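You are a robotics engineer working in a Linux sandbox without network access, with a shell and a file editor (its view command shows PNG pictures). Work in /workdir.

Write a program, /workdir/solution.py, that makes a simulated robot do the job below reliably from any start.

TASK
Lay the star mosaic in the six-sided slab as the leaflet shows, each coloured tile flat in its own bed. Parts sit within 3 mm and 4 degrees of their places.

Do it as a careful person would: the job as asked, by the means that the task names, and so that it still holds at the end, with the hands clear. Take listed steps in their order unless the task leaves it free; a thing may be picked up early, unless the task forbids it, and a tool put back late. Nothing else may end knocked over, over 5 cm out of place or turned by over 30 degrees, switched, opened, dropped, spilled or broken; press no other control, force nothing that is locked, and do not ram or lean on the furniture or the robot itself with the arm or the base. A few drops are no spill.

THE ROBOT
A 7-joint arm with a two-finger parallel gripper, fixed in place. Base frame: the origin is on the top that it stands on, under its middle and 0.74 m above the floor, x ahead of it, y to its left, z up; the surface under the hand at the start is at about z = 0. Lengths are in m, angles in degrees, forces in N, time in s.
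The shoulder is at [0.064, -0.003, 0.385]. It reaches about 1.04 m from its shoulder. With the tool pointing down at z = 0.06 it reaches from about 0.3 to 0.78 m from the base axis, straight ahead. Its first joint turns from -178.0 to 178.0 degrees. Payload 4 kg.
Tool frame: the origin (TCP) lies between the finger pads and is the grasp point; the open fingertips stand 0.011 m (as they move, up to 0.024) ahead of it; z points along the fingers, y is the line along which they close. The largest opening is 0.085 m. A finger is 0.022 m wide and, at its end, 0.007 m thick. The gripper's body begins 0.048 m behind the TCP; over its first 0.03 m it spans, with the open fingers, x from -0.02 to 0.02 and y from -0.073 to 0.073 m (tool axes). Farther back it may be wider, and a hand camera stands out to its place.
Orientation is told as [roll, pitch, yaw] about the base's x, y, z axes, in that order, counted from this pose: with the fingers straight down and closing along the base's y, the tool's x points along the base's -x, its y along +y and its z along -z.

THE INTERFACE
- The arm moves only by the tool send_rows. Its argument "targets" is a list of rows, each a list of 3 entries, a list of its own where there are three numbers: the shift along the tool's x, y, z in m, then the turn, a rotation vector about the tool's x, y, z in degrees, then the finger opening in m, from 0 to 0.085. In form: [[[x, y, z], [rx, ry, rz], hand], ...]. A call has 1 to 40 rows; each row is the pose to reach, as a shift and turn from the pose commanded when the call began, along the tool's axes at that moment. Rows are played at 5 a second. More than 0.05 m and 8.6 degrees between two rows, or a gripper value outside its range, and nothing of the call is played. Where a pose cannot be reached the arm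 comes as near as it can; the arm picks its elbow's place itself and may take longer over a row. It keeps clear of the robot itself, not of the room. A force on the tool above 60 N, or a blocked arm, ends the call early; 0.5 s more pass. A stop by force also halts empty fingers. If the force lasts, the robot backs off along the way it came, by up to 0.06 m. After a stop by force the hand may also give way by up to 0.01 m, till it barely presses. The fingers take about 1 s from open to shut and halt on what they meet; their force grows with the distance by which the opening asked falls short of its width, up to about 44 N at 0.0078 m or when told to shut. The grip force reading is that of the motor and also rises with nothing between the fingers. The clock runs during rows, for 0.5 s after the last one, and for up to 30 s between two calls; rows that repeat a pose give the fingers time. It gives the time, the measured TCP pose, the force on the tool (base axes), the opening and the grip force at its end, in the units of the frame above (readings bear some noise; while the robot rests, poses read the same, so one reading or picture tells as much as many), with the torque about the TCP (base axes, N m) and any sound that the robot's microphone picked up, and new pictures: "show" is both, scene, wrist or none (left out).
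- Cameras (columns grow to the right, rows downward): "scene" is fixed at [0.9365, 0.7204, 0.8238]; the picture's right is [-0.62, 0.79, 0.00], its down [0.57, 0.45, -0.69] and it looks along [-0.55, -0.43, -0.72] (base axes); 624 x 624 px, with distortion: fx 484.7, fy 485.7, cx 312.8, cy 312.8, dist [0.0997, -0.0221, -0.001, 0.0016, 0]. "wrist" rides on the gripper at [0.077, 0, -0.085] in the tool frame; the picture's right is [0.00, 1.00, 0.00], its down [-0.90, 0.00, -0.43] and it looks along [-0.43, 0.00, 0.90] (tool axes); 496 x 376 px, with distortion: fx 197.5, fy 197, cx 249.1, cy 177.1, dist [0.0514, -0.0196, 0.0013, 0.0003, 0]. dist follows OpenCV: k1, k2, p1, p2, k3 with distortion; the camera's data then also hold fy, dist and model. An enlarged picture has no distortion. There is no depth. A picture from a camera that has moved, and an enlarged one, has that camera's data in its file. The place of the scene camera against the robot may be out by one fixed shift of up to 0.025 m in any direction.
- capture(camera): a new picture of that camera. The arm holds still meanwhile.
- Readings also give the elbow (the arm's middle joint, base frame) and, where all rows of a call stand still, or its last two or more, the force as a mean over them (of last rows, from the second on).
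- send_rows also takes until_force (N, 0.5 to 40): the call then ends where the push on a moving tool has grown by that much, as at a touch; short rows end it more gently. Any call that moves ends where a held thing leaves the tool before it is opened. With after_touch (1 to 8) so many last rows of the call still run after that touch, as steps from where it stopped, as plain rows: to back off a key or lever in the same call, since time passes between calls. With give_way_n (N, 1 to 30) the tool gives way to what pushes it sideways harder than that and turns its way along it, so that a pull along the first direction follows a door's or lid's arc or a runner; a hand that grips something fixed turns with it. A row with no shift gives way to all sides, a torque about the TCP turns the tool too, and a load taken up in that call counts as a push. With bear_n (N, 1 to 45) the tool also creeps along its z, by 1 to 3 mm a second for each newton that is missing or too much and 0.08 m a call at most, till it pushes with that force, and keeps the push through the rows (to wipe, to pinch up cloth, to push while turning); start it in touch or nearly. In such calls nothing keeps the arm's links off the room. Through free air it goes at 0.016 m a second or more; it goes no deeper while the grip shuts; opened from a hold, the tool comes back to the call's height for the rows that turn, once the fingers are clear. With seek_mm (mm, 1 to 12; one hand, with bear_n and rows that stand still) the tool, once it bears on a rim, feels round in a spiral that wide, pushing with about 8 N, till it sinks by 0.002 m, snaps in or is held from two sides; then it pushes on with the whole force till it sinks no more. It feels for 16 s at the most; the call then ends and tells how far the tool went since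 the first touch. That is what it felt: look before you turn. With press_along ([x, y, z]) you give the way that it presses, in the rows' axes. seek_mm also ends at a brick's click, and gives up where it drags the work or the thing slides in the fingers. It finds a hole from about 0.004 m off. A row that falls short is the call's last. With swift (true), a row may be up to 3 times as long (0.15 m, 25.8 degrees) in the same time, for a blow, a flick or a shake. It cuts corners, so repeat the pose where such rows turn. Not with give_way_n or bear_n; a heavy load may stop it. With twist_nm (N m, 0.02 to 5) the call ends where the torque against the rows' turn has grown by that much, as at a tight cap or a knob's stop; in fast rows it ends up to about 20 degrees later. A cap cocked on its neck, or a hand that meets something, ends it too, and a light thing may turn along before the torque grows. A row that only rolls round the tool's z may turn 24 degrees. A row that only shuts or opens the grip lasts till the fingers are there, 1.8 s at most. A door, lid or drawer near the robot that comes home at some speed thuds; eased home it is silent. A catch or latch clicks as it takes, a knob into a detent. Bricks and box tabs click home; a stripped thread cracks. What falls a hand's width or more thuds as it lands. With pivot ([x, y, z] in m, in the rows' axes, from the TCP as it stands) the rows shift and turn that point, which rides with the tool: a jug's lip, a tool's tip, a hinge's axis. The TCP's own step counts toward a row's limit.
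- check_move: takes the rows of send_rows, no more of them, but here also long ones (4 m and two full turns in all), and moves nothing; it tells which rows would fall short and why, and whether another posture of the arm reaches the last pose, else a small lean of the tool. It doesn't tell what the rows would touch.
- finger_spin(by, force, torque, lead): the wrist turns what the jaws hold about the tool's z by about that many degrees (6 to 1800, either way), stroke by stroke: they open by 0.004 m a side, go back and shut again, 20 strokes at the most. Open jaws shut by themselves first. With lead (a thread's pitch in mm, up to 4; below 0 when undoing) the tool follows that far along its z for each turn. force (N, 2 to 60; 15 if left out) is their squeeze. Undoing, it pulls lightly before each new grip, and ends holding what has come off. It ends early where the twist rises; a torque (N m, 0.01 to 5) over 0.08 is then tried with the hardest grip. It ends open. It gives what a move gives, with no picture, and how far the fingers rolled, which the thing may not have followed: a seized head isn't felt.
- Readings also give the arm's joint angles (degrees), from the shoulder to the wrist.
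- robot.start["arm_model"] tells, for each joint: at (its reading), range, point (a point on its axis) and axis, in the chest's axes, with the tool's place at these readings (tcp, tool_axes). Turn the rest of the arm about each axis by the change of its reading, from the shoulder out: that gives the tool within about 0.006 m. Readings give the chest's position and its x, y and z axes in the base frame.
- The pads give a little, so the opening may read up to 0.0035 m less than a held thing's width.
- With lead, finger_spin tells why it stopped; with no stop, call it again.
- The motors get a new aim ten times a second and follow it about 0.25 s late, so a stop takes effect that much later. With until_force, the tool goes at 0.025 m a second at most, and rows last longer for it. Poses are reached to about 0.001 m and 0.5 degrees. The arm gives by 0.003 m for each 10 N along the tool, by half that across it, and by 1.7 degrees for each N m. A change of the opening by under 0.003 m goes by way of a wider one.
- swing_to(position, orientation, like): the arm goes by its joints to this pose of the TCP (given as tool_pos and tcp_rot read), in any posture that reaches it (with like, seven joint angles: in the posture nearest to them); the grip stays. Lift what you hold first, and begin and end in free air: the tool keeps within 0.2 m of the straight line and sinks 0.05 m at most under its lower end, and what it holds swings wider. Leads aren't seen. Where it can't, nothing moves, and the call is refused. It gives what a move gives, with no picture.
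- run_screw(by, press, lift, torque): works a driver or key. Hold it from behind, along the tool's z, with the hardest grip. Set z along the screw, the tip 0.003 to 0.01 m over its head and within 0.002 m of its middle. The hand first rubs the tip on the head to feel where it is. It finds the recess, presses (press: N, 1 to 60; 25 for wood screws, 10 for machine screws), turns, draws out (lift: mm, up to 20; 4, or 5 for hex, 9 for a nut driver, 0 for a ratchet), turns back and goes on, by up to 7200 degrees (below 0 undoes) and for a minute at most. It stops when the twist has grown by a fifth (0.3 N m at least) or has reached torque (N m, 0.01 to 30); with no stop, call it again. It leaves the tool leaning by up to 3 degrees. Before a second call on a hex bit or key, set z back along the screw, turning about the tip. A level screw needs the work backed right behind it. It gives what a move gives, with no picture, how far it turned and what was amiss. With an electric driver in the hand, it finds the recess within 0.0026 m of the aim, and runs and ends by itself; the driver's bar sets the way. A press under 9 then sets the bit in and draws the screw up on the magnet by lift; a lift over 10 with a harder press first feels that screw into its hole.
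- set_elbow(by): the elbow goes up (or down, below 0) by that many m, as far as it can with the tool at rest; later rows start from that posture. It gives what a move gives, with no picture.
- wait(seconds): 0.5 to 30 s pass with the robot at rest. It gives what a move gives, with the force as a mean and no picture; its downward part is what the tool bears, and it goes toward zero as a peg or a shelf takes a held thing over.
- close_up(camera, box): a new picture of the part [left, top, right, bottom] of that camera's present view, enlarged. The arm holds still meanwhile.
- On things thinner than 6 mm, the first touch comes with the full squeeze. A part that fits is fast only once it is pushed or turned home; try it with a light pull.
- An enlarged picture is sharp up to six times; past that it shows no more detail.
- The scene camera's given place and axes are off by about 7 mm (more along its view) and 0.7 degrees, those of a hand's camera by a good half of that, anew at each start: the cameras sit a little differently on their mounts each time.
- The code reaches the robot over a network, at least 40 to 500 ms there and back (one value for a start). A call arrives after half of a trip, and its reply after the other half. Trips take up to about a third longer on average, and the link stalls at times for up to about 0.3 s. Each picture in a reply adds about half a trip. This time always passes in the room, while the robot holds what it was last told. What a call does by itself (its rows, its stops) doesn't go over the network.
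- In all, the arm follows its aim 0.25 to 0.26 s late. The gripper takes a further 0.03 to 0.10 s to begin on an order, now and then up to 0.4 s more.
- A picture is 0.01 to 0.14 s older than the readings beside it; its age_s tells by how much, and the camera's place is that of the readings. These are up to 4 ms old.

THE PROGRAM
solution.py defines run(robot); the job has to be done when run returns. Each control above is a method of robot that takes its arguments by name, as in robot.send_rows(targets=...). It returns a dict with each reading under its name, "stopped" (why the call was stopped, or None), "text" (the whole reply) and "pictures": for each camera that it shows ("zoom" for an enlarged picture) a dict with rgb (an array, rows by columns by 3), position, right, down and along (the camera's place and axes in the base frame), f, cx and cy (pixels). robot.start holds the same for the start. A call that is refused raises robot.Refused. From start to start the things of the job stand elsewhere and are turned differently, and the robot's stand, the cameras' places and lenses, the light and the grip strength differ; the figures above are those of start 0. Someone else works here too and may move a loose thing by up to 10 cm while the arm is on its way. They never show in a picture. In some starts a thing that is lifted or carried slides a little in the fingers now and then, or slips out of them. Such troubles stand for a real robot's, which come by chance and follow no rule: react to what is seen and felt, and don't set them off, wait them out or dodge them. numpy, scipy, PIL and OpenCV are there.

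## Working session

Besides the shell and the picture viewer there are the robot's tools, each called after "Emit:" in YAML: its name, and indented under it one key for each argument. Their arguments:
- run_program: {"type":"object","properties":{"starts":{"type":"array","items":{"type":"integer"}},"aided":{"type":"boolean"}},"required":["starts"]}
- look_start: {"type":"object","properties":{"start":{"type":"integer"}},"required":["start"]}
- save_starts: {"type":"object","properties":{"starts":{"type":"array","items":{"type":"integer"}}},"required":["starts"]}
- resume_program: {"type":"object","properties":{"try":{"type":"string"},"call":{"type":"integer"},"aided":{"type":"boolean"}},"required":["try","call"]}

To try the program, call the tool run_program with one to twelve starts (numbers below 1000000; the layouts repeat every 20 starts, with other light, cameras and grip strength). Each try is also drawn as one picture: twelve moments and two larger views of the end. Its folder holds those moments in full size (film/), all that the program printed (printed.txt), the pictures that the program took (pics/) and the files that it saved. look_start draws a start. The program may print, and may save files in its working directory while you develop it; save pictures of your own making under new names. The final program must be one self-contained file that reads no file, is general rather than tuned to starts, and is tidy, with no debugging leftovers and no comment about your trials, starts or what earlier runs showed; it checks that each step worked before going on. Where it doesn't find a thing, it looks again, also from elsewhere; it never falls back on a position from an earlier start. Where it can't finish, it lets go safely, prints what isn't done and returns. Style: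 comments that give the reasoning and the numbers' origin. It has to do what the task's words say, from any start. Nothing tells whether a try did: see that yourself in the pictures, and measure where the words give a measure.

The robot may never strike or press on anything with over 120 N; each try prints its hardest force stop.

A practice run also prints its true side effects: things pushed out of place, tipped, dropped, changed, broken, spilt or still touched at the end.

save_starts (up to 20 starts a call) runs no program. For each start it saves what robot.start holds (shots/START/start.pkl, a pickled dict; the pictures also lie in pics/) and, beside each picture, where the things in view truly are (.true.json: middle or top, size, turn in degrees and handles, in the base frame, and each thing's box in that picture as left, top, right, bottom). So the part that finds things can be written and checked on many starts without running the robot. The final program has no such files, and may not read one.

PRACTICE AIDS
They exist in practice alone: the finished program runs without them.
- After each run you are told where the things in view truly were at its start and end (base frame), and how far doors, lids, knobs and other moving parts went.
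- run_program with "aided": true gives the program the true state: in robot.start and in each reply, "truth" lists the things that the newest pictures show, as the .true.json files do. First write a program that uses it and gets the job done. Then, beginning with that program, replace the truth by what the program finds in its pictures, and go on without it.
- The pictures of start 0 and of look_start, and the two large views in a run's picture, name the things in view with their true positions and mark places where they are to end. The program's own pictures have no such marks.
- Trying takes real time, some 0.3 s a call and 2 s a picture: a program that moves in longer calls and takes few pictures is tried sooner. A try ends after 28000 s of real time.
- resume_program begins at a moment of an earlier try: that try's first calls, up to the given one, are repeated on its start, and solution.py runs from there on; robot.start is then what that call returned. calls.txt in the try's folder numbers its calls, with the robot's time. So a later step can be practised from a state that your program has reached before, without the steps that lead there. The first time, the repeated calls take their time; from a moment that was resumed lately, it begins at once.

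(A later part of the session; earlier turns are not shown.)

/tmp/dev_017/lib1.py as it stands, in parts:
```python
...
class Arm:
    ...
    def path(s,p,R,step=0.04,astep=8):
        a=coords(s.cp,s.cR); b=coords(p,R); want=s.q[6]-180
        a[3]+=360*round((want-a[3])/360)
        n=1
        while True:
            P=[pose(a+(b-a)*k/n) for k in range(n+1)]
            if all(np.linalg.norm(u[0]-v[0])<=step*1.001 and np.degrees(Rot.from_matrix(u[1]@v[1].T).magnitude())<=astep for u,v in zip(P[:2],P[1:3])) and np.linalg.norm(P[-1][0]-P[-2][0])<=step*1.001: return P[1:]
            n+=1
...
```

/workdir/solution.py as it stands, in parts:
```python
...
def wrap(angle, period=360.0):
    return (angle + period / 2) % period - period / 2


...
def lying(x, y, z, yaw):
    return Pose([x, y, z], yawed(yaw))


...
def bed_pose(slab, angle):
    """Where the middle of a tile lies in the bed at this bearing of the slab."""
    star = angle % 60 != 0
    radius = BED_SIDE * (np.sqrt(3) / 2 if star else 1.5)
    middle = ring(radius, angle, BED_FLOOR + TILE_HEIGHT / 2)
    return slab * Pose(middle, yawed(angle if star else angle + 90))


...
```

Emit:
run_program:
  starts: [300,301,302,303,304,305,306,307,308,309]

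```text
start 300: the program ran to its end; ended at 646 s after 630 calls; force stops 0; side effects: none; picture: runs/018_start300/film.png
truly, at the start (base frame, m): six-sided slab middle [0.335, 0.2, 0.009], turned 90.0 degrees; yellow tile middle [0.399, -0.306, 0.007], turned -1.0 degrees; red tile middle [0.526, 0.168, 0.007], turned 15.0 degrees; yellow tile middle [0.275, 0.517, 0.015], turned 91.0 degrees; red tile middle [0.169, 0.002, 0.007], turned 116.0 degrees; yellow tile middle [0.406, -0.012, 0.015], turned -156.0 degrees; red tile middle [0.505, 0.534, 0.007], turned 67.0 degrees; blue tile middle [0.555, -0.005, 0.007], turned -114.0 degrees; teal tile middle [0.622, 0.246, 0.007], turned -88.0 degrees; white tile middle [0.343, -0.172, 0.015], turned -89.0 degrees; blue tile middle [0.305, 0.651, 0.013], turned 46.0 degrees; teal tile middle [0.147, -0.125, 0.007], turned -120.0 degrees; white tile middle [0.427, 0.431, 0.015], turned 33.0 degrees; second tile board middle [0.348, 0.499, 0.004], turned 91.0 degrees; mosaic leaflet middle [0.106, 0.528, 0.133], turned 89.0 degrees
truly, at the end (base frame, m): six-sided slab middle [0.335, 0.2, 0.009], turned 90.0 degrees; yellow tile middle [0.313, 0.163, 0.021], turned 60.0 degrees; red tile middle [0.358, 0.238, 0.021], turned 60.0 degrees; yellow tile middle [0.378, 0.2, 0.021], turned 179.0 degrees; red tile middle [0.291, 0.2, 0.021], turned 179.0 degrees; yellow tile middle [0.314, 0.238, 0.021], turned 120.0 degrees; red tile middle [0.356, 0.163, 0.021], turned 120.0 degrees; blue tile middle [0.335, 0.276, 0.021], turned -180.0 degrees; teal tile middle [0.269, 0.238, 0.021], turned -119.0 degrees; white tile middle [0.27, 0.162, 0.021], turned -61.0 degrees; blue tile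 middle [0.336, 0.125, 0.021], turned 1.0 degrees; teal tile middle [0.401, 0.162, 0.021], turned 60.0 degrees; white tile middle [0.4, 0.238, 0.021], turned -60.0 degrees; second tile board middle [0.348, 0.499, 0.004], turned 91.0 degrees
All twelve tiles lie in their beds.

start 301: the program ran to its end; ended at 681 s after 525 calls; force stops 0; side effects: none; picture: runs/018_start301/film.png
truly, at the start (base frame, m): six-sided slab middle [0.316, 0.199, 0.009], turned 92.0 degrees; yellow tile middle [0.471, -0.216, 0.011], turned 180.0 degrees; red tile middle [0.281, 0.444, 0.015], turned -98.0 degrees; yellow tile middle [0.309, 0.531, 0.015], turned 158.0 degrees; red tile middle [0.31, -0.034, 0.015], turned 66.0 degrees; yellow tile middle [0.428, -0.002, 0.015], turned 44.0 degrees; red tile middle [0.512, 0.592, 0.007], turned -47.0 degrees; blue tile middle [0.313, -0.231, 0.015], turned 91.0 degrees; teal tile middle [0.427, 0.38, 0.015], turned 87.0 degrees; white tile middle [0.564, -0.075, 0.007], turned 66.0 degrees; blue tile middle [0.293, 0.669, 0.011], turned -142.0 degrees; teal tile middle [0.186, -0.061, 0.007], turned -77.0 degrees; white tile middle [0.396, 0.505, 0.015], turned -97.0 degrees; mosaic leaflet middle [0.114, 0.573, 0.133], turned 87.0 degrees; second tile board middle [0.35, 0.505, 0.004], turned 90.0 degrees
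truly, at the end (base frame, m): six-sided slab middle [0.316, 0.199, 0.009], turned 92.0 degrees; yellow tile middle [0.294, 0.236, 0.021], turned 121.0 degrees; red tile middle [0.339, 0.162, 0.021], turned -57.0 degrees; yellow tile middle [0.295, 0.161, 0.021], turned -117.0 degrees; red tile middle [0.273, 0.197, 0.021], turned 2.0 degrees; yellow tile middle [0.361, 0.2, 0.021], turned -178.0 degrees; red tile middle [0.336, 0.237, 0.021], turned 62.0 degrees; blue tile middle [0.318, 0.124, 0.021], turned -179.0 degrees; teal tile middle [0.381, 0.162, 0.021], turned 62.0 degrees; white tile middle [0.38, 0.237, 0.021], turned 122.0 degrees; blue tile middle [0.314, 0.275, 0.021], turned -178.0 degrees; teal tile middle [0.25, 0.234, 0.021], turned 62.0 degrees; white tile middle [0.252, 0.16, 0.021], turned 122.0 degrees; second tile board middle [0.35, 0.505, 0.004], turned 90.0 degrees
All twelve tiles lie in their beds.

start 302: the program ran to its end; ended at 720 s after 623 calls; force stops 0; side effects: none; picture: runs/018_start302/film.png
truly, at the start (base frame, m): six-sided slab middle [0.335, 0.2, 0.009], turned 90.0 degrees; yellow tile middle [0.53, -0.19, 0.007], turned 34.0 degrees; red tile middle [0.447, 0.488, 0.014], turned 33.0 degrees; yellow tile middle [0.591, 0.264, 0.007], turned -142.0 degrees; red tile middle [0.457, -0.009, 0.007], turned -108.0 degrees; yellow tile middle [0.336, 0.029, 0.015], turned 19.0 degrees; red tile middle [0.308, 0.384, 0.015], turned 27.0 degrees; blue tile middle [0.241, -0.256, 0.007], turned -76.0 degrees; teal tile middle [0.322, 0.611, 0.015], turned -139.0 degrees; white tile middle [0.515, 0.132, 0.007], turned 46.0 degrees; blue tile middle [0.329, 0.513, 0.015], turned 10.0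 degrees; teal tile middle [0.147, 0.024, 0.007], turned -88.0 degrees; white tile middle [0.55, 0.511, 0.007], turned 149.0 degrees; first tile board middle [0.329, -0.123, 0.004], turned 111.0 degrees
truly, at the end (base frame, m): six-sided slab middle [0.335, 0.2, 0.009], turned 90.0 degrees; yellow tile middle [0.313, 0.163, 0.021], turned 60.0 degrees; red tile middle [0.357, 0.163, 0.021], turned 119.0 degrees; yellow tile middle [0.379, 0.2, 0.021], turned 0.0 degrees; red tile middle [0.358, 0.238, 0.021], turned -120.0 degrees; yellow tile middle [0.313, 0.237, 0.021], turned -60.0 degrees; red tile middle [0.292, 0.2, 0.021], turned -1.0 degrees; blue tile middle [0.335, 0.275, 0.021], turned -1.0 degrees; teal tile middle [0.27, 0.238, 0.021], turned 60.0 degrees; white tile middle [0.27, 0.162, 0.021], turned -60.0 degrees; blue tile middle [0.334, 0.125, 0.021], turned -1.0 degrees; teal tile middle [0.399, 0.162, 0.021], turned 59.0 degrees; white tile middle [0.401, 0.236, 0.021], turned 120.0 degrees; second tile board middle [0.355, 0.495, 0.004], turned 90.0 degrees
A tile slipped out of the fingers and will be looked for again.
A tile slipped out of the fingers and will be looked for again.
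All twelve tiles lie in their beds.

start 303: the program ran to its end; ended at 560 s after 518 calls; force stops 0; side effects: none; picture: runs/018_start303/film.png
truly, at the start (base frame, m): six-sided slab middle [0.416, 0.209, 0.009], turned 4.0 degrees; yellow tile middle [0.46, -0.18, 0.012], turned 161.0 degrees; red tile middle [0.514, 0.437, 0.007], turned -144.0 degrees; yellow tile middle [0.283, 0.414, 0.015], turned -79.0 degrees; red tile middle [0.204, -0.021, 0.007], turned -8.0 degrees; yellow tile middle [0.136, -0.164, 0.007], turned -161.0 degrees; red tile middle [0.412, 0.637, 0.015], turned -169.0 degrees; blue tile middle [0.439, 0.038, 0.015], turned 24.0 degrees; teal tile middle [0.526, 0.544, 0.007], turned 9.0 degrees; white tile middle [0.539, 0.026, 0.007], turned -100.0 degrees; blue tile middle [0.309, 0.595, 0.015], turned -90.0 degrees; teal tile middle [0.18, 0.097, 0.007], turned 160.0 degrees; white tile middle [0.401, 0.495, 0.015], turned -97.0 degrees; mosaic leaflet middle [0.111, 0.546, 0.133], turned 92.0 degrees; second tile board middle [0.355, 0.495, 0.004], turned 90.0 degrees
truly, at the end (base frame, m): six-sided slab middle [0.416, 0.209, 0.009], turned 4.0 degrees; yellow tile middle [0.455, 0.19, 0.021], turned -26.0 degrees; red tile middle [0.451, 0.234, 0.021], turned -145.0 degrees; yellow tile middle [0.412, 0.252, 0.021], turned -85.0 degrees; red tile middle [0.376, 0.228, 0.021], turned -26.0 degrees; yellow tile middle [0.379, 0.185, 0.021], turned -146.0 degrees; red tile middle [0.418, 0.165, 0.021], turned -86.0 degrees; blue tile middle [0.383, 0.142, 0.021], turned -27.0 degrees; teal tile middle [0.457, 0.147, 0.021], turned 34.0 degrees; white tile middle [0.491, 0.215, 0.021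], turned -86.0 degrees; blue tile middle [0.448, 0.277, 0.021], turned -26.0 degrees; teal tile middle [0.373, 0.271, 0.021], turned -146.0 degrees; white tile middle [0.341, 0.204, 0.021], turned -86.0 degrees; first tile board middle [0.355, -0.095, 0.004], turned 90.0 degrees
A tile slipped out of the fingers and will be looked for again.
A tile slipped out of the fingers and will be looked for again.
All twelve tiles lie in their beds.

start 304: the program ran to its end; ended at 594 s after 502 calls; force stops 0; side effects: none; picture: runs/018_start304/film.png
truly, at the start (base frame, m): six-sided slab middle [0.315, 0.205, 0.009], turned 90.0 degrees; yellow tile middle [0.429, -0.001, 0.015], turned 17.0 degrees; red tile middle [0.628, 0.31, 0.007], turned -9.0 degrees; yellow tile middle [0.379, 0.37, 0.015], turned -172.0 degrees; red tile middle [0.241, -0.109, 0.011], turned 7.0 degrees; yellow tile middle [0.61, 0.011, 0.007], turned 74.0 degrees; red tile middle [0.537, 0.469, 0.007], turned -22.0 degrees; blue tile middle [0.247, -0.294, 0.007], turned 102.0 degrees; teal tile middle [0.395, 0.454, 0.015], turned 170.0 degrees; white tile middle [0.345, -0.155, 0.015], turned -180.0 degrees; blue tile middle [0.317, 0.649, 0.012], turned 154.0 degrees; teal tile middle [0.145, 0.091, 0.007], turned 160.0 degrees; white tile middle [0.518, 0.148, 0.007], turned 71.0 degrees; second tile board middle [0.355, 0.495, 0.004], turned 90.0 degrees
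truly, at the end (base frame, m): six-sided slab middle [0.315, 0.205, 0.009], turned 90.0 degrees; yellow tile middle [0.293, 0.169, 0.021], turned 60.0 degrees; red tile middle [0.271, 0.205, 0.021], turned 0.0 degrees; yellow tile middle [0.293, 0.244, 0.021], turned 120.0 degrees; red tile middle [0.337, 0.243, 0.021], turned 59.0 degrees; yellow tile middle [0.357, 0.205, 0.021], turned -180.0 degrees; red tile middle [0.337, 0.168, 0.021], turned -60.0 degrees; blue tile middle [0.315, 0.13, 0.021], turned 180.0 degrees; teal tile middle [0.249, 0.243, 0.021], turned -120.0 degrees; white tile middle [0.25, 0.167, 0.021], turned -60.0 degrees; blue tile middle [0.315, 0.281, 0.021], turned 180.0 degrees; teal tile middle [0.38, 0.167, 0.021], turned -120.0 degrees; white tile middle [0.38, 0.242, 0.021], turned 121.0 degrees; second tile board middle [0.355, 0.495, 0.004], turned 90.0 degrees
All twelve tiles lie in their beds.

start 305: the program ran to its end; ended at 629 s after 498 calls; force stops 0; side effects: none; picture: runs/018_start305/film.png
truly, at the start (base frame, m): six-sided slab middle [0.42, 0.111, 0.009], turned -169.0 degrees; yellow tile middle [0.454, -0.287, 0.015], turned 14.0 degrees; red tile middle [0.538, 0.532, 0.007], turned -91.0 degrees; yellow tile middle [0.294, 0.364, 0.015], turned 119.0 degrees; red tile middle [0.296, -0.159, 0.015], turned 176.0 degrees; yellow tile middle [0.371, -0.4, 0.007], turned 122.0 degrees; red tile middle [0.401, 0.495, 0.015], turned -86.0 degrees; blue tile middle [0.348, -0.283, 0.015], turned 26.0 degrees; teal tile middle [0.419, 0.291, 0.015], turned -135.0 degrees; white tile middle [0.358, -0.065, 0.015], turned 38.0 degrees; blue tile middle [0.322, 0.517, 0.015], turned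 16.0 degrees; teal tile middle [0.15, -0.196, 0.007], turned -130.0 degrees; white tile middle [0.425, 0.376, 0.015], turned -2.0 degrees; mosaic leaflet middle [0.105, 0.439, 0.133], turned 96.0 degrees; second tile board middle [0.355, 0.395, 0.004], turned 90.0 degrees
truly, at the end (base frame, m): six-sided slab middle [0.42, 0.111, 0.009], turned -169.0 degrees; yellow tile middle [0.411, 0.153, 0.021], turned 101.0 degrees; red tile middle [0.429, 0.068, 0.021], turned -80.0 degrees; yellow tile middle [0.461, 0.097, 0.021], turned -19.0 degrees; red tile middle [0.379, 0.126, 0.021], turned -19.0 degrees; yellow tile middle [0.387, 0.082, 0.021], turned -139.0 degrees; red tile middle [0.452, 0.139, 0.021], turned -139.0 degrees; blue tile middle [0.445, 0.182, 0.021], turned -20.0 degrees; teal tile middle [0.47, 0.055, 0.021], turned -139.0 degrees; white tile middle [0.493, 0.126, 0.021], turned 101.0 degrees; blue tile middle [0.395, 0.04, 0.021], turned -19.0 degrees; teal tile middle [0.371, 0.168, 0.021], turned -139.0 degrees; white tile middle [0.346, 0.097, 0.021], turned 100.0 degrees; second tile board middle [0.355, 0.395, 0.004], turned 90.0 degrees; first tile board middle [0.373, -0.191, 0.004], turned 90.0 degrees
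All twelve tiles lie in their beds.

start 306: the program ran to its end; ended at 763 s after 648 calls; force stops 0; side effects: none; picture: runs/018_start306/film.png
truly, at the start (base frame, m): six-sided slab middle [0.335, 0.25, 0.009], turned 90.0 degrees; yellow tile middle [0.399, -0.224, 0.015], turned -118.0 degrees; red tile middle [0.325, 0.452, 0.015], turned -85.0 degrees; yellow tile middle [0.379, 0.651, 0.015], turned 107.0 degrees; red tile middle [0.451, 0.03, 0.015], turned -162.0 degrees; yellow tile middle [0.153, -0.059, 0.007], turned -100.0 degrees; red tile middle [0.489, 0.42, 0.007], turned -67.0 degrees; blue tile middle [0.273, -0.233, 0.013], turned 38.0 degrees; teal tile middle [0.401, 0.445, 0.015], turned -81.0 degrees; white tile middle [0.395, -0.091, 0.015], turned 18.0 degrees; blue tile middle [0.449, 0.76, 0.007], turned -71.0 degrees; teal tile middle [0.263, 0.027, 0.007], turned 63.0 degrees; white tile middle [0.589, 0.507, 0.007], turned -19.0 degrees; mosaic leaflet middle [0.109, 0.63, 0.133], turned 86.0 degrees; second tile board middle [0.355, 0.545, 0.004], turned 90.0 degrees
truly, at the end (base frame, m): six-sided slab middle [0.335, 0.25, 0.009], turned 90.0 degrees; yellow tile middle [0.313, 0.288, 0.021], turned -60.0 degrees; red tile middle [0.356, 0.288, 0.021], turned -120.0 degrees; yellow tile middle [0.378, 0.25, 0.021], turned 180.0 degrees; red tile middle [0.357, 0.212, 0.021], turned -60.0 degrees; yellow tile middle [0.314, 0.212, 0.021], turned -120.0 degrees; red tile middle [0.293, 0.25, 0.021], turned 180.0 degrees; blue tile middle [0.335, 0.324, 0.021], turned -1.0 degrees; teal tile middle [0.27, 0.288, 0.021], turned -120.0 degrees; white tile middle [0.27, 0.213, 0.021],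 turned 121.0 degrees; blue tile middle [0.336, 0.175, 0.021], turned -1.0 degrees; teal tile middle [0.4, 0.213, 0.021], turned 60.0 degrees; white tile middle [0.4, 0.287, 0.021], turned -61.0 degrees; second tile board middle [0.355, 0.545, 0.004], turned 90.0 degrees
All twelve tiles lie in their beds.

start 307: the program ran to its end; ended at 694 s after 615 calls; force stops 0; side effects: none; picture: runs/018_start307/film.png
truly, at the start (base frame, m): six-sided slab middle [0.33, 0.188, 0.009], turned -172.0 degrees; yellow tile middle [0.291, 0.011, 0.015], turned 166.0 degrees; red tile middle [0.295, 0.386, 0.015], turned -153.0 degrees; yellow tile middle [0.309, 0.498, 0.015], turned -81.0 degrees; red tile middle [0.158, -0.072, 0.007], turned -24.0 degrees; yellow tile middle [0.421, -0.107, 0.015], turned -141.0 degrees; red tile middle [0.445, 0.614, 0.014], turned 5.0 degrees; blue tile middle [0.245, -0.219, 0.011], turned 155.0 degrees; teal tile middle [0.497, 0.459, 0.007], turned 117.0 degrees; white tile middle [0.241, -0.311, 0.007], turned -109.0 degrees; blue tile middle [0.308, 0.598, 0.015], turned -90.0 degrees; teal tile middle [0.547, 0.087, 0.007], turned -60.0 degrees; white tile middle [0.415, 0.489, 0.015], turned 107.0 degrees; second tile board middle [0.355, 0.499, 0.004], turned 90.0 degrees; mosaic leaflet middle [0.109, 0.546, 0.133], turned 93.0 degrees
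truly, at the end (base frame, m): six-sided slab middle [0.33, 0.188, 0.009], turned -172.0 degrees; yellow tile middle [0.323, 0.231, 0.021], turned 98.0 degrees; red tile middle [0.363, 0.215, 0.021], turned -141.0 degrees; yellow tile middle [0.296, 0.162, 0.021], turned -142.0 degrees; red tile middle [0.289, 0.205, 0.021], turned 159.0 degrees; yellow tile middle [0.371, 0.172, 0.021], turned -23.0 degrees; red tile middle [0.336, 0.146, 0.021], turned 98.0 degrees; blue tile middle [0.357, 0.259, 0.021], turned 159.0 degrees; teal tile middle [0.283, 0.247, 0.021], turned -142.0 degrees; white tile middle [0.404, 0.2, 0.021], turned -82.0 degrees; blue tile middle [0.302, 0.118, 0.021], turned -23.0 degrees; teal tile middle [0.377, 0.129, 0.021], turned -141.0 degrees; white tile middle [0.255, 0.179, 0.021], turned 98.0 degrees; first tile board middle [0.355, -0.095, 0.004], turned 90.0 degrees; second tile board middle [0.355, 0.499, 0.004], turned 90.0 degrees
A tile slipped out of the fingers and will be looked for again.
A tile slipped out of the fingers and will be looked for again.
A tile slipped out of the fingers and will be looked for again.
A tile slipped out of the fingers and will be looked for again.
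A tile slipped out of the fingers and will be looked for again.
All twelve tiles lie in their beds.

start 308: the program ran to its end; ended at 544 s after 481 calls; force stops 0; side effects: none; picture: runs/018_start308/film.png
truly, at the start (base frame, m): six-sided slab middle [0.352, 0.095, 0.009], turned 85.0 degrees; yellow tile middle [0.303, -0.429, 0.007], turned -176.0 degrees; red tile middle [0.553, 0.318, 0.007], turned 153.0 degrees; yellow tile middle [0.372, 0.28, 0.015], turned -5.0 degrees; red tile middle [0.193, -0.144, 0.007], turned 111.0 degrees; yellow tile middle [0.454, -0.092, 0.013], turned -179.0 degrees; red tile middle [0.369, 0.606, 0.007], turned 94.0 degrees; blue tile middle [0.11, -0.21, 0.007], turned -96.0 degrees; teal tile middle [0.508, 0.404, 0.007], turned 10.0 degrees; white tile middle [0.475, -0.195, 0.007], turned 111.0 degrees; blue tile middle [0.292, 0.481, 0.015], turned -12.0 degrees; teal tile middle [0.309, -0.095, 0.015], turned -86.0 degrees; white tile middle [0.422, 0.493, 0.015], turned -146.0 degrees; mosaic leaflet middle [0.119, 0.462, 0.133], turned 88.0 degrees; second tile board middle [0.355, 0.395, 0.004], turned 90.0 degrees
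truly, at the end (base frame, m): six-sided slab middle [0.352, 0.095, 0.009], turned 85.0 degrees; yellow tile middle [0.334, 0.134, 0.021], turned -65.0 degrees; red tile middle [0.377, 0.129, 0.021], turned 55.0 degrees; yellow tile middle [0.328, 0.059, 0.021], turned -124.0 degrees; red tile middle [0.309, 0.098, 0.021], turned 175.0 degrees; yellow tile middle [0.394, 0.091, 0.021], turned 175.0 degrees; red tile middle [0.371, 0.055, 0.021], turned 115.0 degrees; blue tile middle [0.358, 0.17, 0.021], turned 175.0 degrees; teal tile middle [0.413, 0.052, 0.021], turned 54.0 degrees; white tile middle [0.283, 0.063, 0.021], turned 115.0 degrees; blue tile middle [0.345, 0.02, 0.021], turned -5.0 degrees; teal tile middle [0.29, 0.137, 0.021], turned -125.0 degrees; white tile middle [0.42, 0.126, 0.021], turned 116.0 degrees; second tile board middle [0.355, 0.395, 0.004], turned 90.0 degrees
All twelve tiles lie in their beds.

start 309: the program ran to its end; ended at 633 s after 540 calls; force stops 0; side effects: none; picture: runs/018_start309/film.png
truly, at the start (base frame, m): six-sided slab middle [0.306, 0.241, 0.009], turned 94.0 degrees; yellow tile middle [0.507, 0.122, 0.007], turned 103.0 degrees; red tile middle [0.297, 0.747, 0.007], turned -7.0 degrees; yellow tile middle [0.431, 0.564, 0.015], turned -167.0 degrees; red tile middle [0.41, -0.264, 0.007], turned 131.0 degrees; yellow tile middle [0.471, 0.239, 0.007], turned -51.0 degrees; red tile middle [0.384, 0.428, 0.015], turned 65.0 degrees; blue tile middle [0.199, -0.179, 0.007], turned -86.0 degrees; teal tile middle [0.283, 0.445, 0.015], turned 90.0 degrees; white tile middle [0.566, -0.038, 0.007], turned -34.0 degrees; blue tile middle [0.481, 0.753, 0.007], turned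 -74.0 degrees; teal tile middle [0.409, -0.065, 0.015], turned -16.0 degrees; white tile middle [0.613, 0.32, 0.007], turned 47.0 degrees; mosaic leaflet middle [0.117, 0.614, 0.133], turned 90.0 degrees; second tile board middle [0.355, 0.545, 0.004], turned 90.0 degrees
truly, at the end (base frame, m): six-sided slab middle [0.306, 0.241, 0.009], turned 94.0 degrees; yellow tile middle [0.349, 0.244, 0.021], turned -175.0 degrees; red tile middle [0.263, 0.237, 0.021], turned 4.0 degrees; yellow tile middle [0.282, 0.276, 0.021], turned 125.0 degrees; red tile middle [0.33, 0.205, 0.021], turned -57.0 degrees; yellow tile middle [0.286, 0.201, 0.021], turned 64.0 degrees; red tile middle [0.325, 0.28, 0.021], turned 65.0 degrees; blue tile middle [0.3, 0.315, 0.021], turned 4.0 degrees; teal tile middle [0.373, 0.208, 0.021], turned 66.0 degrees; white tile middle [0.368, 0.282, 0.021], turned -56.0 degrees; blue tile middle [0.31, 0.166, 0.021], turned 5.0 degrees; teal tile middle [0.239, 0.273, 0.021], turned -116.0 degrees; white tile middle [0.244, 0.199, 0.021], turned 123.0 degrees; second tile board middle [0.355, 0.545, 0.004], turned 90.0 degrees
All twelve tiles lie in their beds.
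```

```bash
cd /workdir && ls runs/018_start300 runs/018_start300/film; ls runs/018_start300/pics | tail -5; cat > /tmp/chk.py <<'E'
import re,sys,numpy as np
sys.path.insert(0,'/workdir')
import solution as s
for line in open(sys.argv[1]):
    name,rest=line.split(':',1)
    v=[float(x) for x in rest.split()]
    sx,sy,syaw=v[:3]; T=np.array(v[3:]).reshape(12,4)
    cols='yellow red yellow red yellow red blue teal white blue teal white'.split()
    best=None
    for k in range(6):
        slab=s.lying(sx,sy,0,syaw+60*k); worst=[0,0,0]; used=set()
        for c,a in s.BEDS:
            b=s.bed_pose(slab,a)
            i=min((i for i in range(12) if cols[i]==c),key=lambda i:np.hypot(*(T[i,:2]-b.p[:2]))); used.add(i)
            worst=np.maximum(worst,[1000*np.hypot(*(T[i,:2]-b.p[:2])),abs(s.wrap(T[i,3]-b.yaw,180)),1000*abs(T[i,2]-b.p[2])])
        if best is None or worst[0]<best[0]: best=list(worst)+[len(used)]
    print(name,'worst mm %.1f deg %.1f z %.1f tiles %d'%tuple(best))
E
cat > /tmp/e018.txt <<'E'
300: .335 .2 90 .313 .163 .021 60 .358 .238 .021 60 .378 .2 .021 179 .291 .2 .021 179 .314 .238 .021 120 .356 .163 .021 120 .335 .276 .021 -180 .269 .238 .021 -119 .27 .162 .021 -61 .336 .125 .021 1 .401 .162 .021 60 .4 .238 .021 -60
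301: .316 .199 92 .294 .236 .021 121 .339 .162 .021 -57 .295 .161 .021 -117 .273 .197 .021 2 .361 .2 .021 -178 .336 .237 .021 62 .318 .124 .021 -179 .381 .162 .021 62 .38 .237 .021 122 .314 .275 .021 -178 .25 .234 .021 62 .252 .16 .021 122
302: .335 .2 90 .313 .163 .021 60 .357 .163 .021 119 .379 .2 .021 0 .358 .238 .021 -120 .313 .237 .021 -60 .292 .2 .021 -1 .335 .275 .021 -1 .27 .238 .021 60 .27 .162 .021 -60 .334 .125 .021 -1 .399 .162 .021 59 .401 .236 .021 120
303: .416 .209 4 .455 .19 .021 -26 .451 .234 .021 -145 .412 .252 .021 -85 .376 .228 .021 -26 .379 .185 .021 -146 .418 .165 .021 -86 .383 .142 .021 -27 .457 .147 .021 34 .491 .215 .021 -86 .448 .277 .021 -26 .373 .271 .021 -146 .341 .204 .021 -86
304: .315 .205 90 .293 .169 .021 60 .271 .205 .021 0 .293 .244 .021 120 .337 .243 .021 59 .357 .205 .021 -180 .337 .168 .021 -60 .315 .13 .021 180 .249 .243 .021 -120 .25 .167 .021 -60 .315 .281 .021 180 .38 .167 .021 -120 .38 .242 .021 121
305: .42 .111 -169 .411 .153 .021 101 .429 .068 .021 -80 .461 .097 .021 -19 .379 .126 .021 -19 .387 .082 .021 -139 .452 .139 .021 -139 .445 .182 .021 -20 .47 .055 .021 -139 .493 .126 .021 101 .395 .04 .021 -19 .371 .168 .021 -139 .346 .097 .021 100
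306: .335 .25 90 .313 .288 .021 -60 .356 .288 .021 -120 .378 .25 .021 180 .357 .212 .021 -60 .314 .212 .021 -120 .293 .25 .021 180 .335 .324 .021 -1 .27 .288 .021 -120 .27 .213 .021 121 .336 .175 .021 -1 .4 .213 .021 60 .4 .287 .021 -61
307: .33 .188 -172 .323 .231 .021 98 .363 .215 .021 -141 .296 .162 .021 -142 .289 .205 .021 159 .371 .172 .021 -23 .336 .146 .021 98 .357 .259 .021 159 .283 .247 .021 -142 .404 .2 .021 -82 .302 .118 .021 -23 .377 .129 .021 -141 .255 .179 .021 98
308: .352 .095 85 .334 .134 .021 -65 .377 .129 .021 55 .328 .059 .021 -124 .309 .098 .021 175 .394 .091 .021 175 .371 .055 .021 115 .358 .17 .021 175 .413 .052 .021 54 .283 .063 .021 115 .345 .02 .021 -5 .29 .137 .021 -125 .42 .126 .021 116
309: .306 .241 94 .349 .244 .021 -175 .263 .237 .021 4 .282 .276 .021 125 .33 .205 .021 -57 .286 .201 .021 64 .325 .28 .021 65 .3 .315 .021 4 .373 .208 .021 66 .368 .282 .021 -56 .31 .166 .021 5 .239 .273 .021 -116 .244 .199 .021 123
E
python /tmp/chk.py /tmp/e018.txt
```

```text
runs/018_start300:
calls.txt
film
film.png
pics
printed.txt
solution.py

runs/018_start300/film:
00_0s.png
01_34s.png
02_55s.png
03_90s.png
04_132s.png
05_166s.png
06_231s.png
07_286s.png
08_388s.png
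09_518s.png
10_576s.png
11_646s.png
656_wrist.png
663_wrist.json
663_wrist.png
670_wrist.json
670_wrist.png
300 worst mm 1.4 deg 1.0 z 0.2 tiles 12
301 worst mm 2.2 deg 1.0 z 0.2 tiles 12
302 worst mm 1.8 deg 1.0 z 0.2 tiles 12
303 worst mm 1.3 deg 1.0 z 0.2 tiles 12
304 worst mm 1.5 deg 1.0 z 0.2 tiles 12
305 worst mm 1.0 deg 1.0 z 0.2 tiles 12
306 worst mm 1.3 deg 1.0 z 0.2 tiles 12
307 worst mm 1.8 deg 1.0 z 0.2 tiles 12
308 worst mm 1.5 deg 1.0 z 0.2 tiles 12
309 worst mm 1.5 deg 2.0 z 0.2 tiles 12
```

View /workdir/runs/018_start307/film.png

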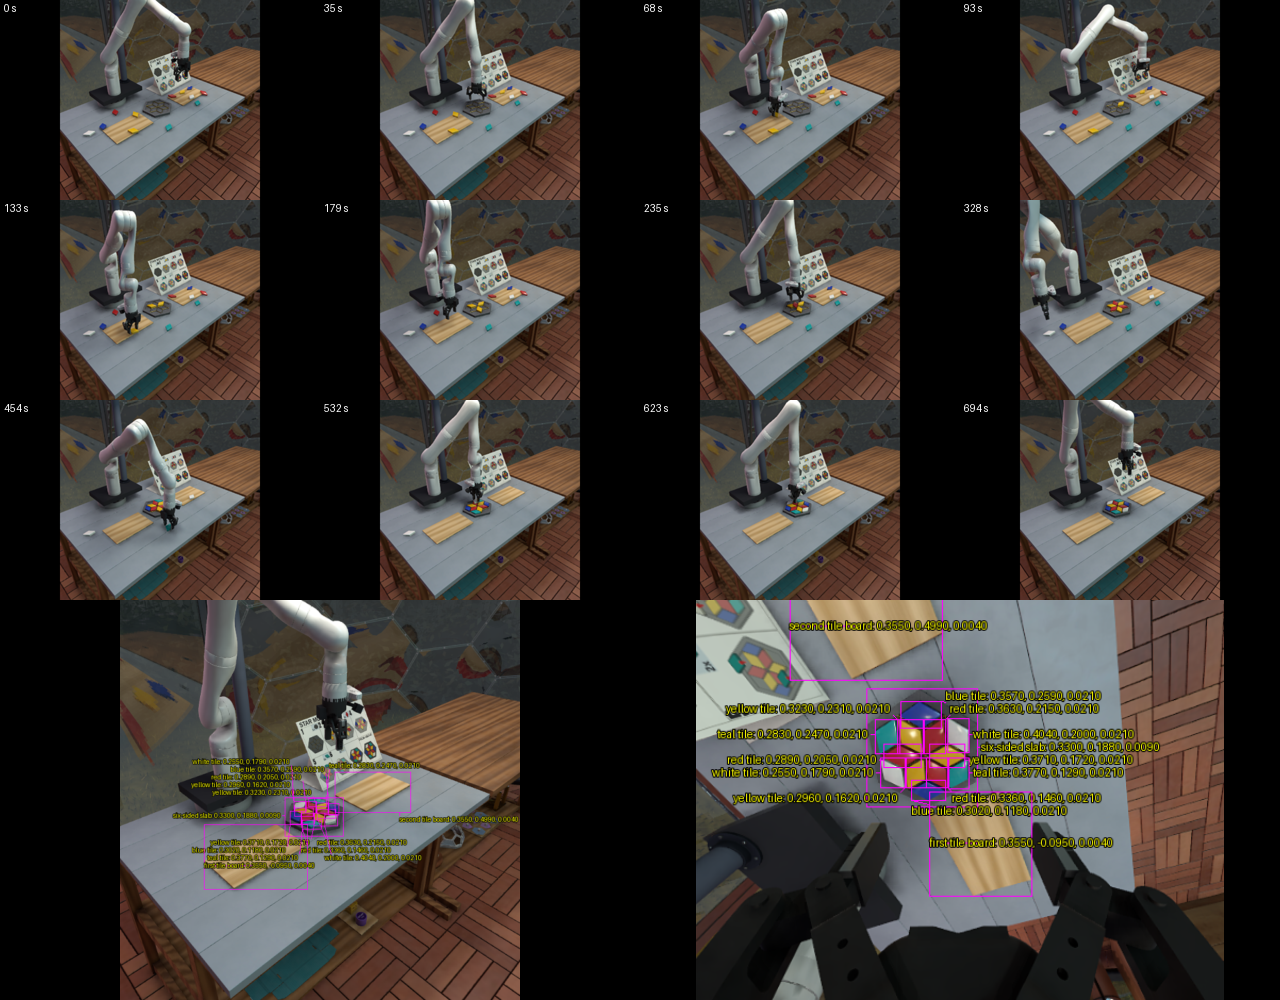

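```bash
cd /workdir && cat > /tmp/endsheet.py <<'E'
import sys,glob,cv2,numpy as np
tiles=[]
for d in sorted(glob.glob('/workdir/runs/%s_start*'%sys.argv[1])):
    z=sorted(glob.glob(d+'/pics/*zoom*.png'),key=lambda p:int(p.split('/')[-1].split('_')[0]))
    im=cv2.imread(z[-1]); h,w=im.shape[:2]; k=400/max(h,w)
    im=cv2.resize(im,None,fx=k,fy=k,interpolation=cv2.INTER_AREA)
    c=np.zeros((400,400,3),np.uint8); c[:im.shape[0],:im.shape[1]]=im[:400,:400]
    cv2.putText(c,d[-3:]+' '+z[-1].split('/')[-1],(5,18),0,0.55,(0,255,255),2); tiles.append(c)
while len(tiles)%4: tiles.append(np.zeros_like(tiles[0]))
cv2.imwrite('/tmp/endsheet_%s.png'%sys.argv[1],np.vstack([np.hstack(tiles[i:i+4]) for i in range(0,len(tiles),4)]))
E
python /tmp/endsheet.py 018; ls runs/018_start307/pics | wc -l
```

```text
232
```

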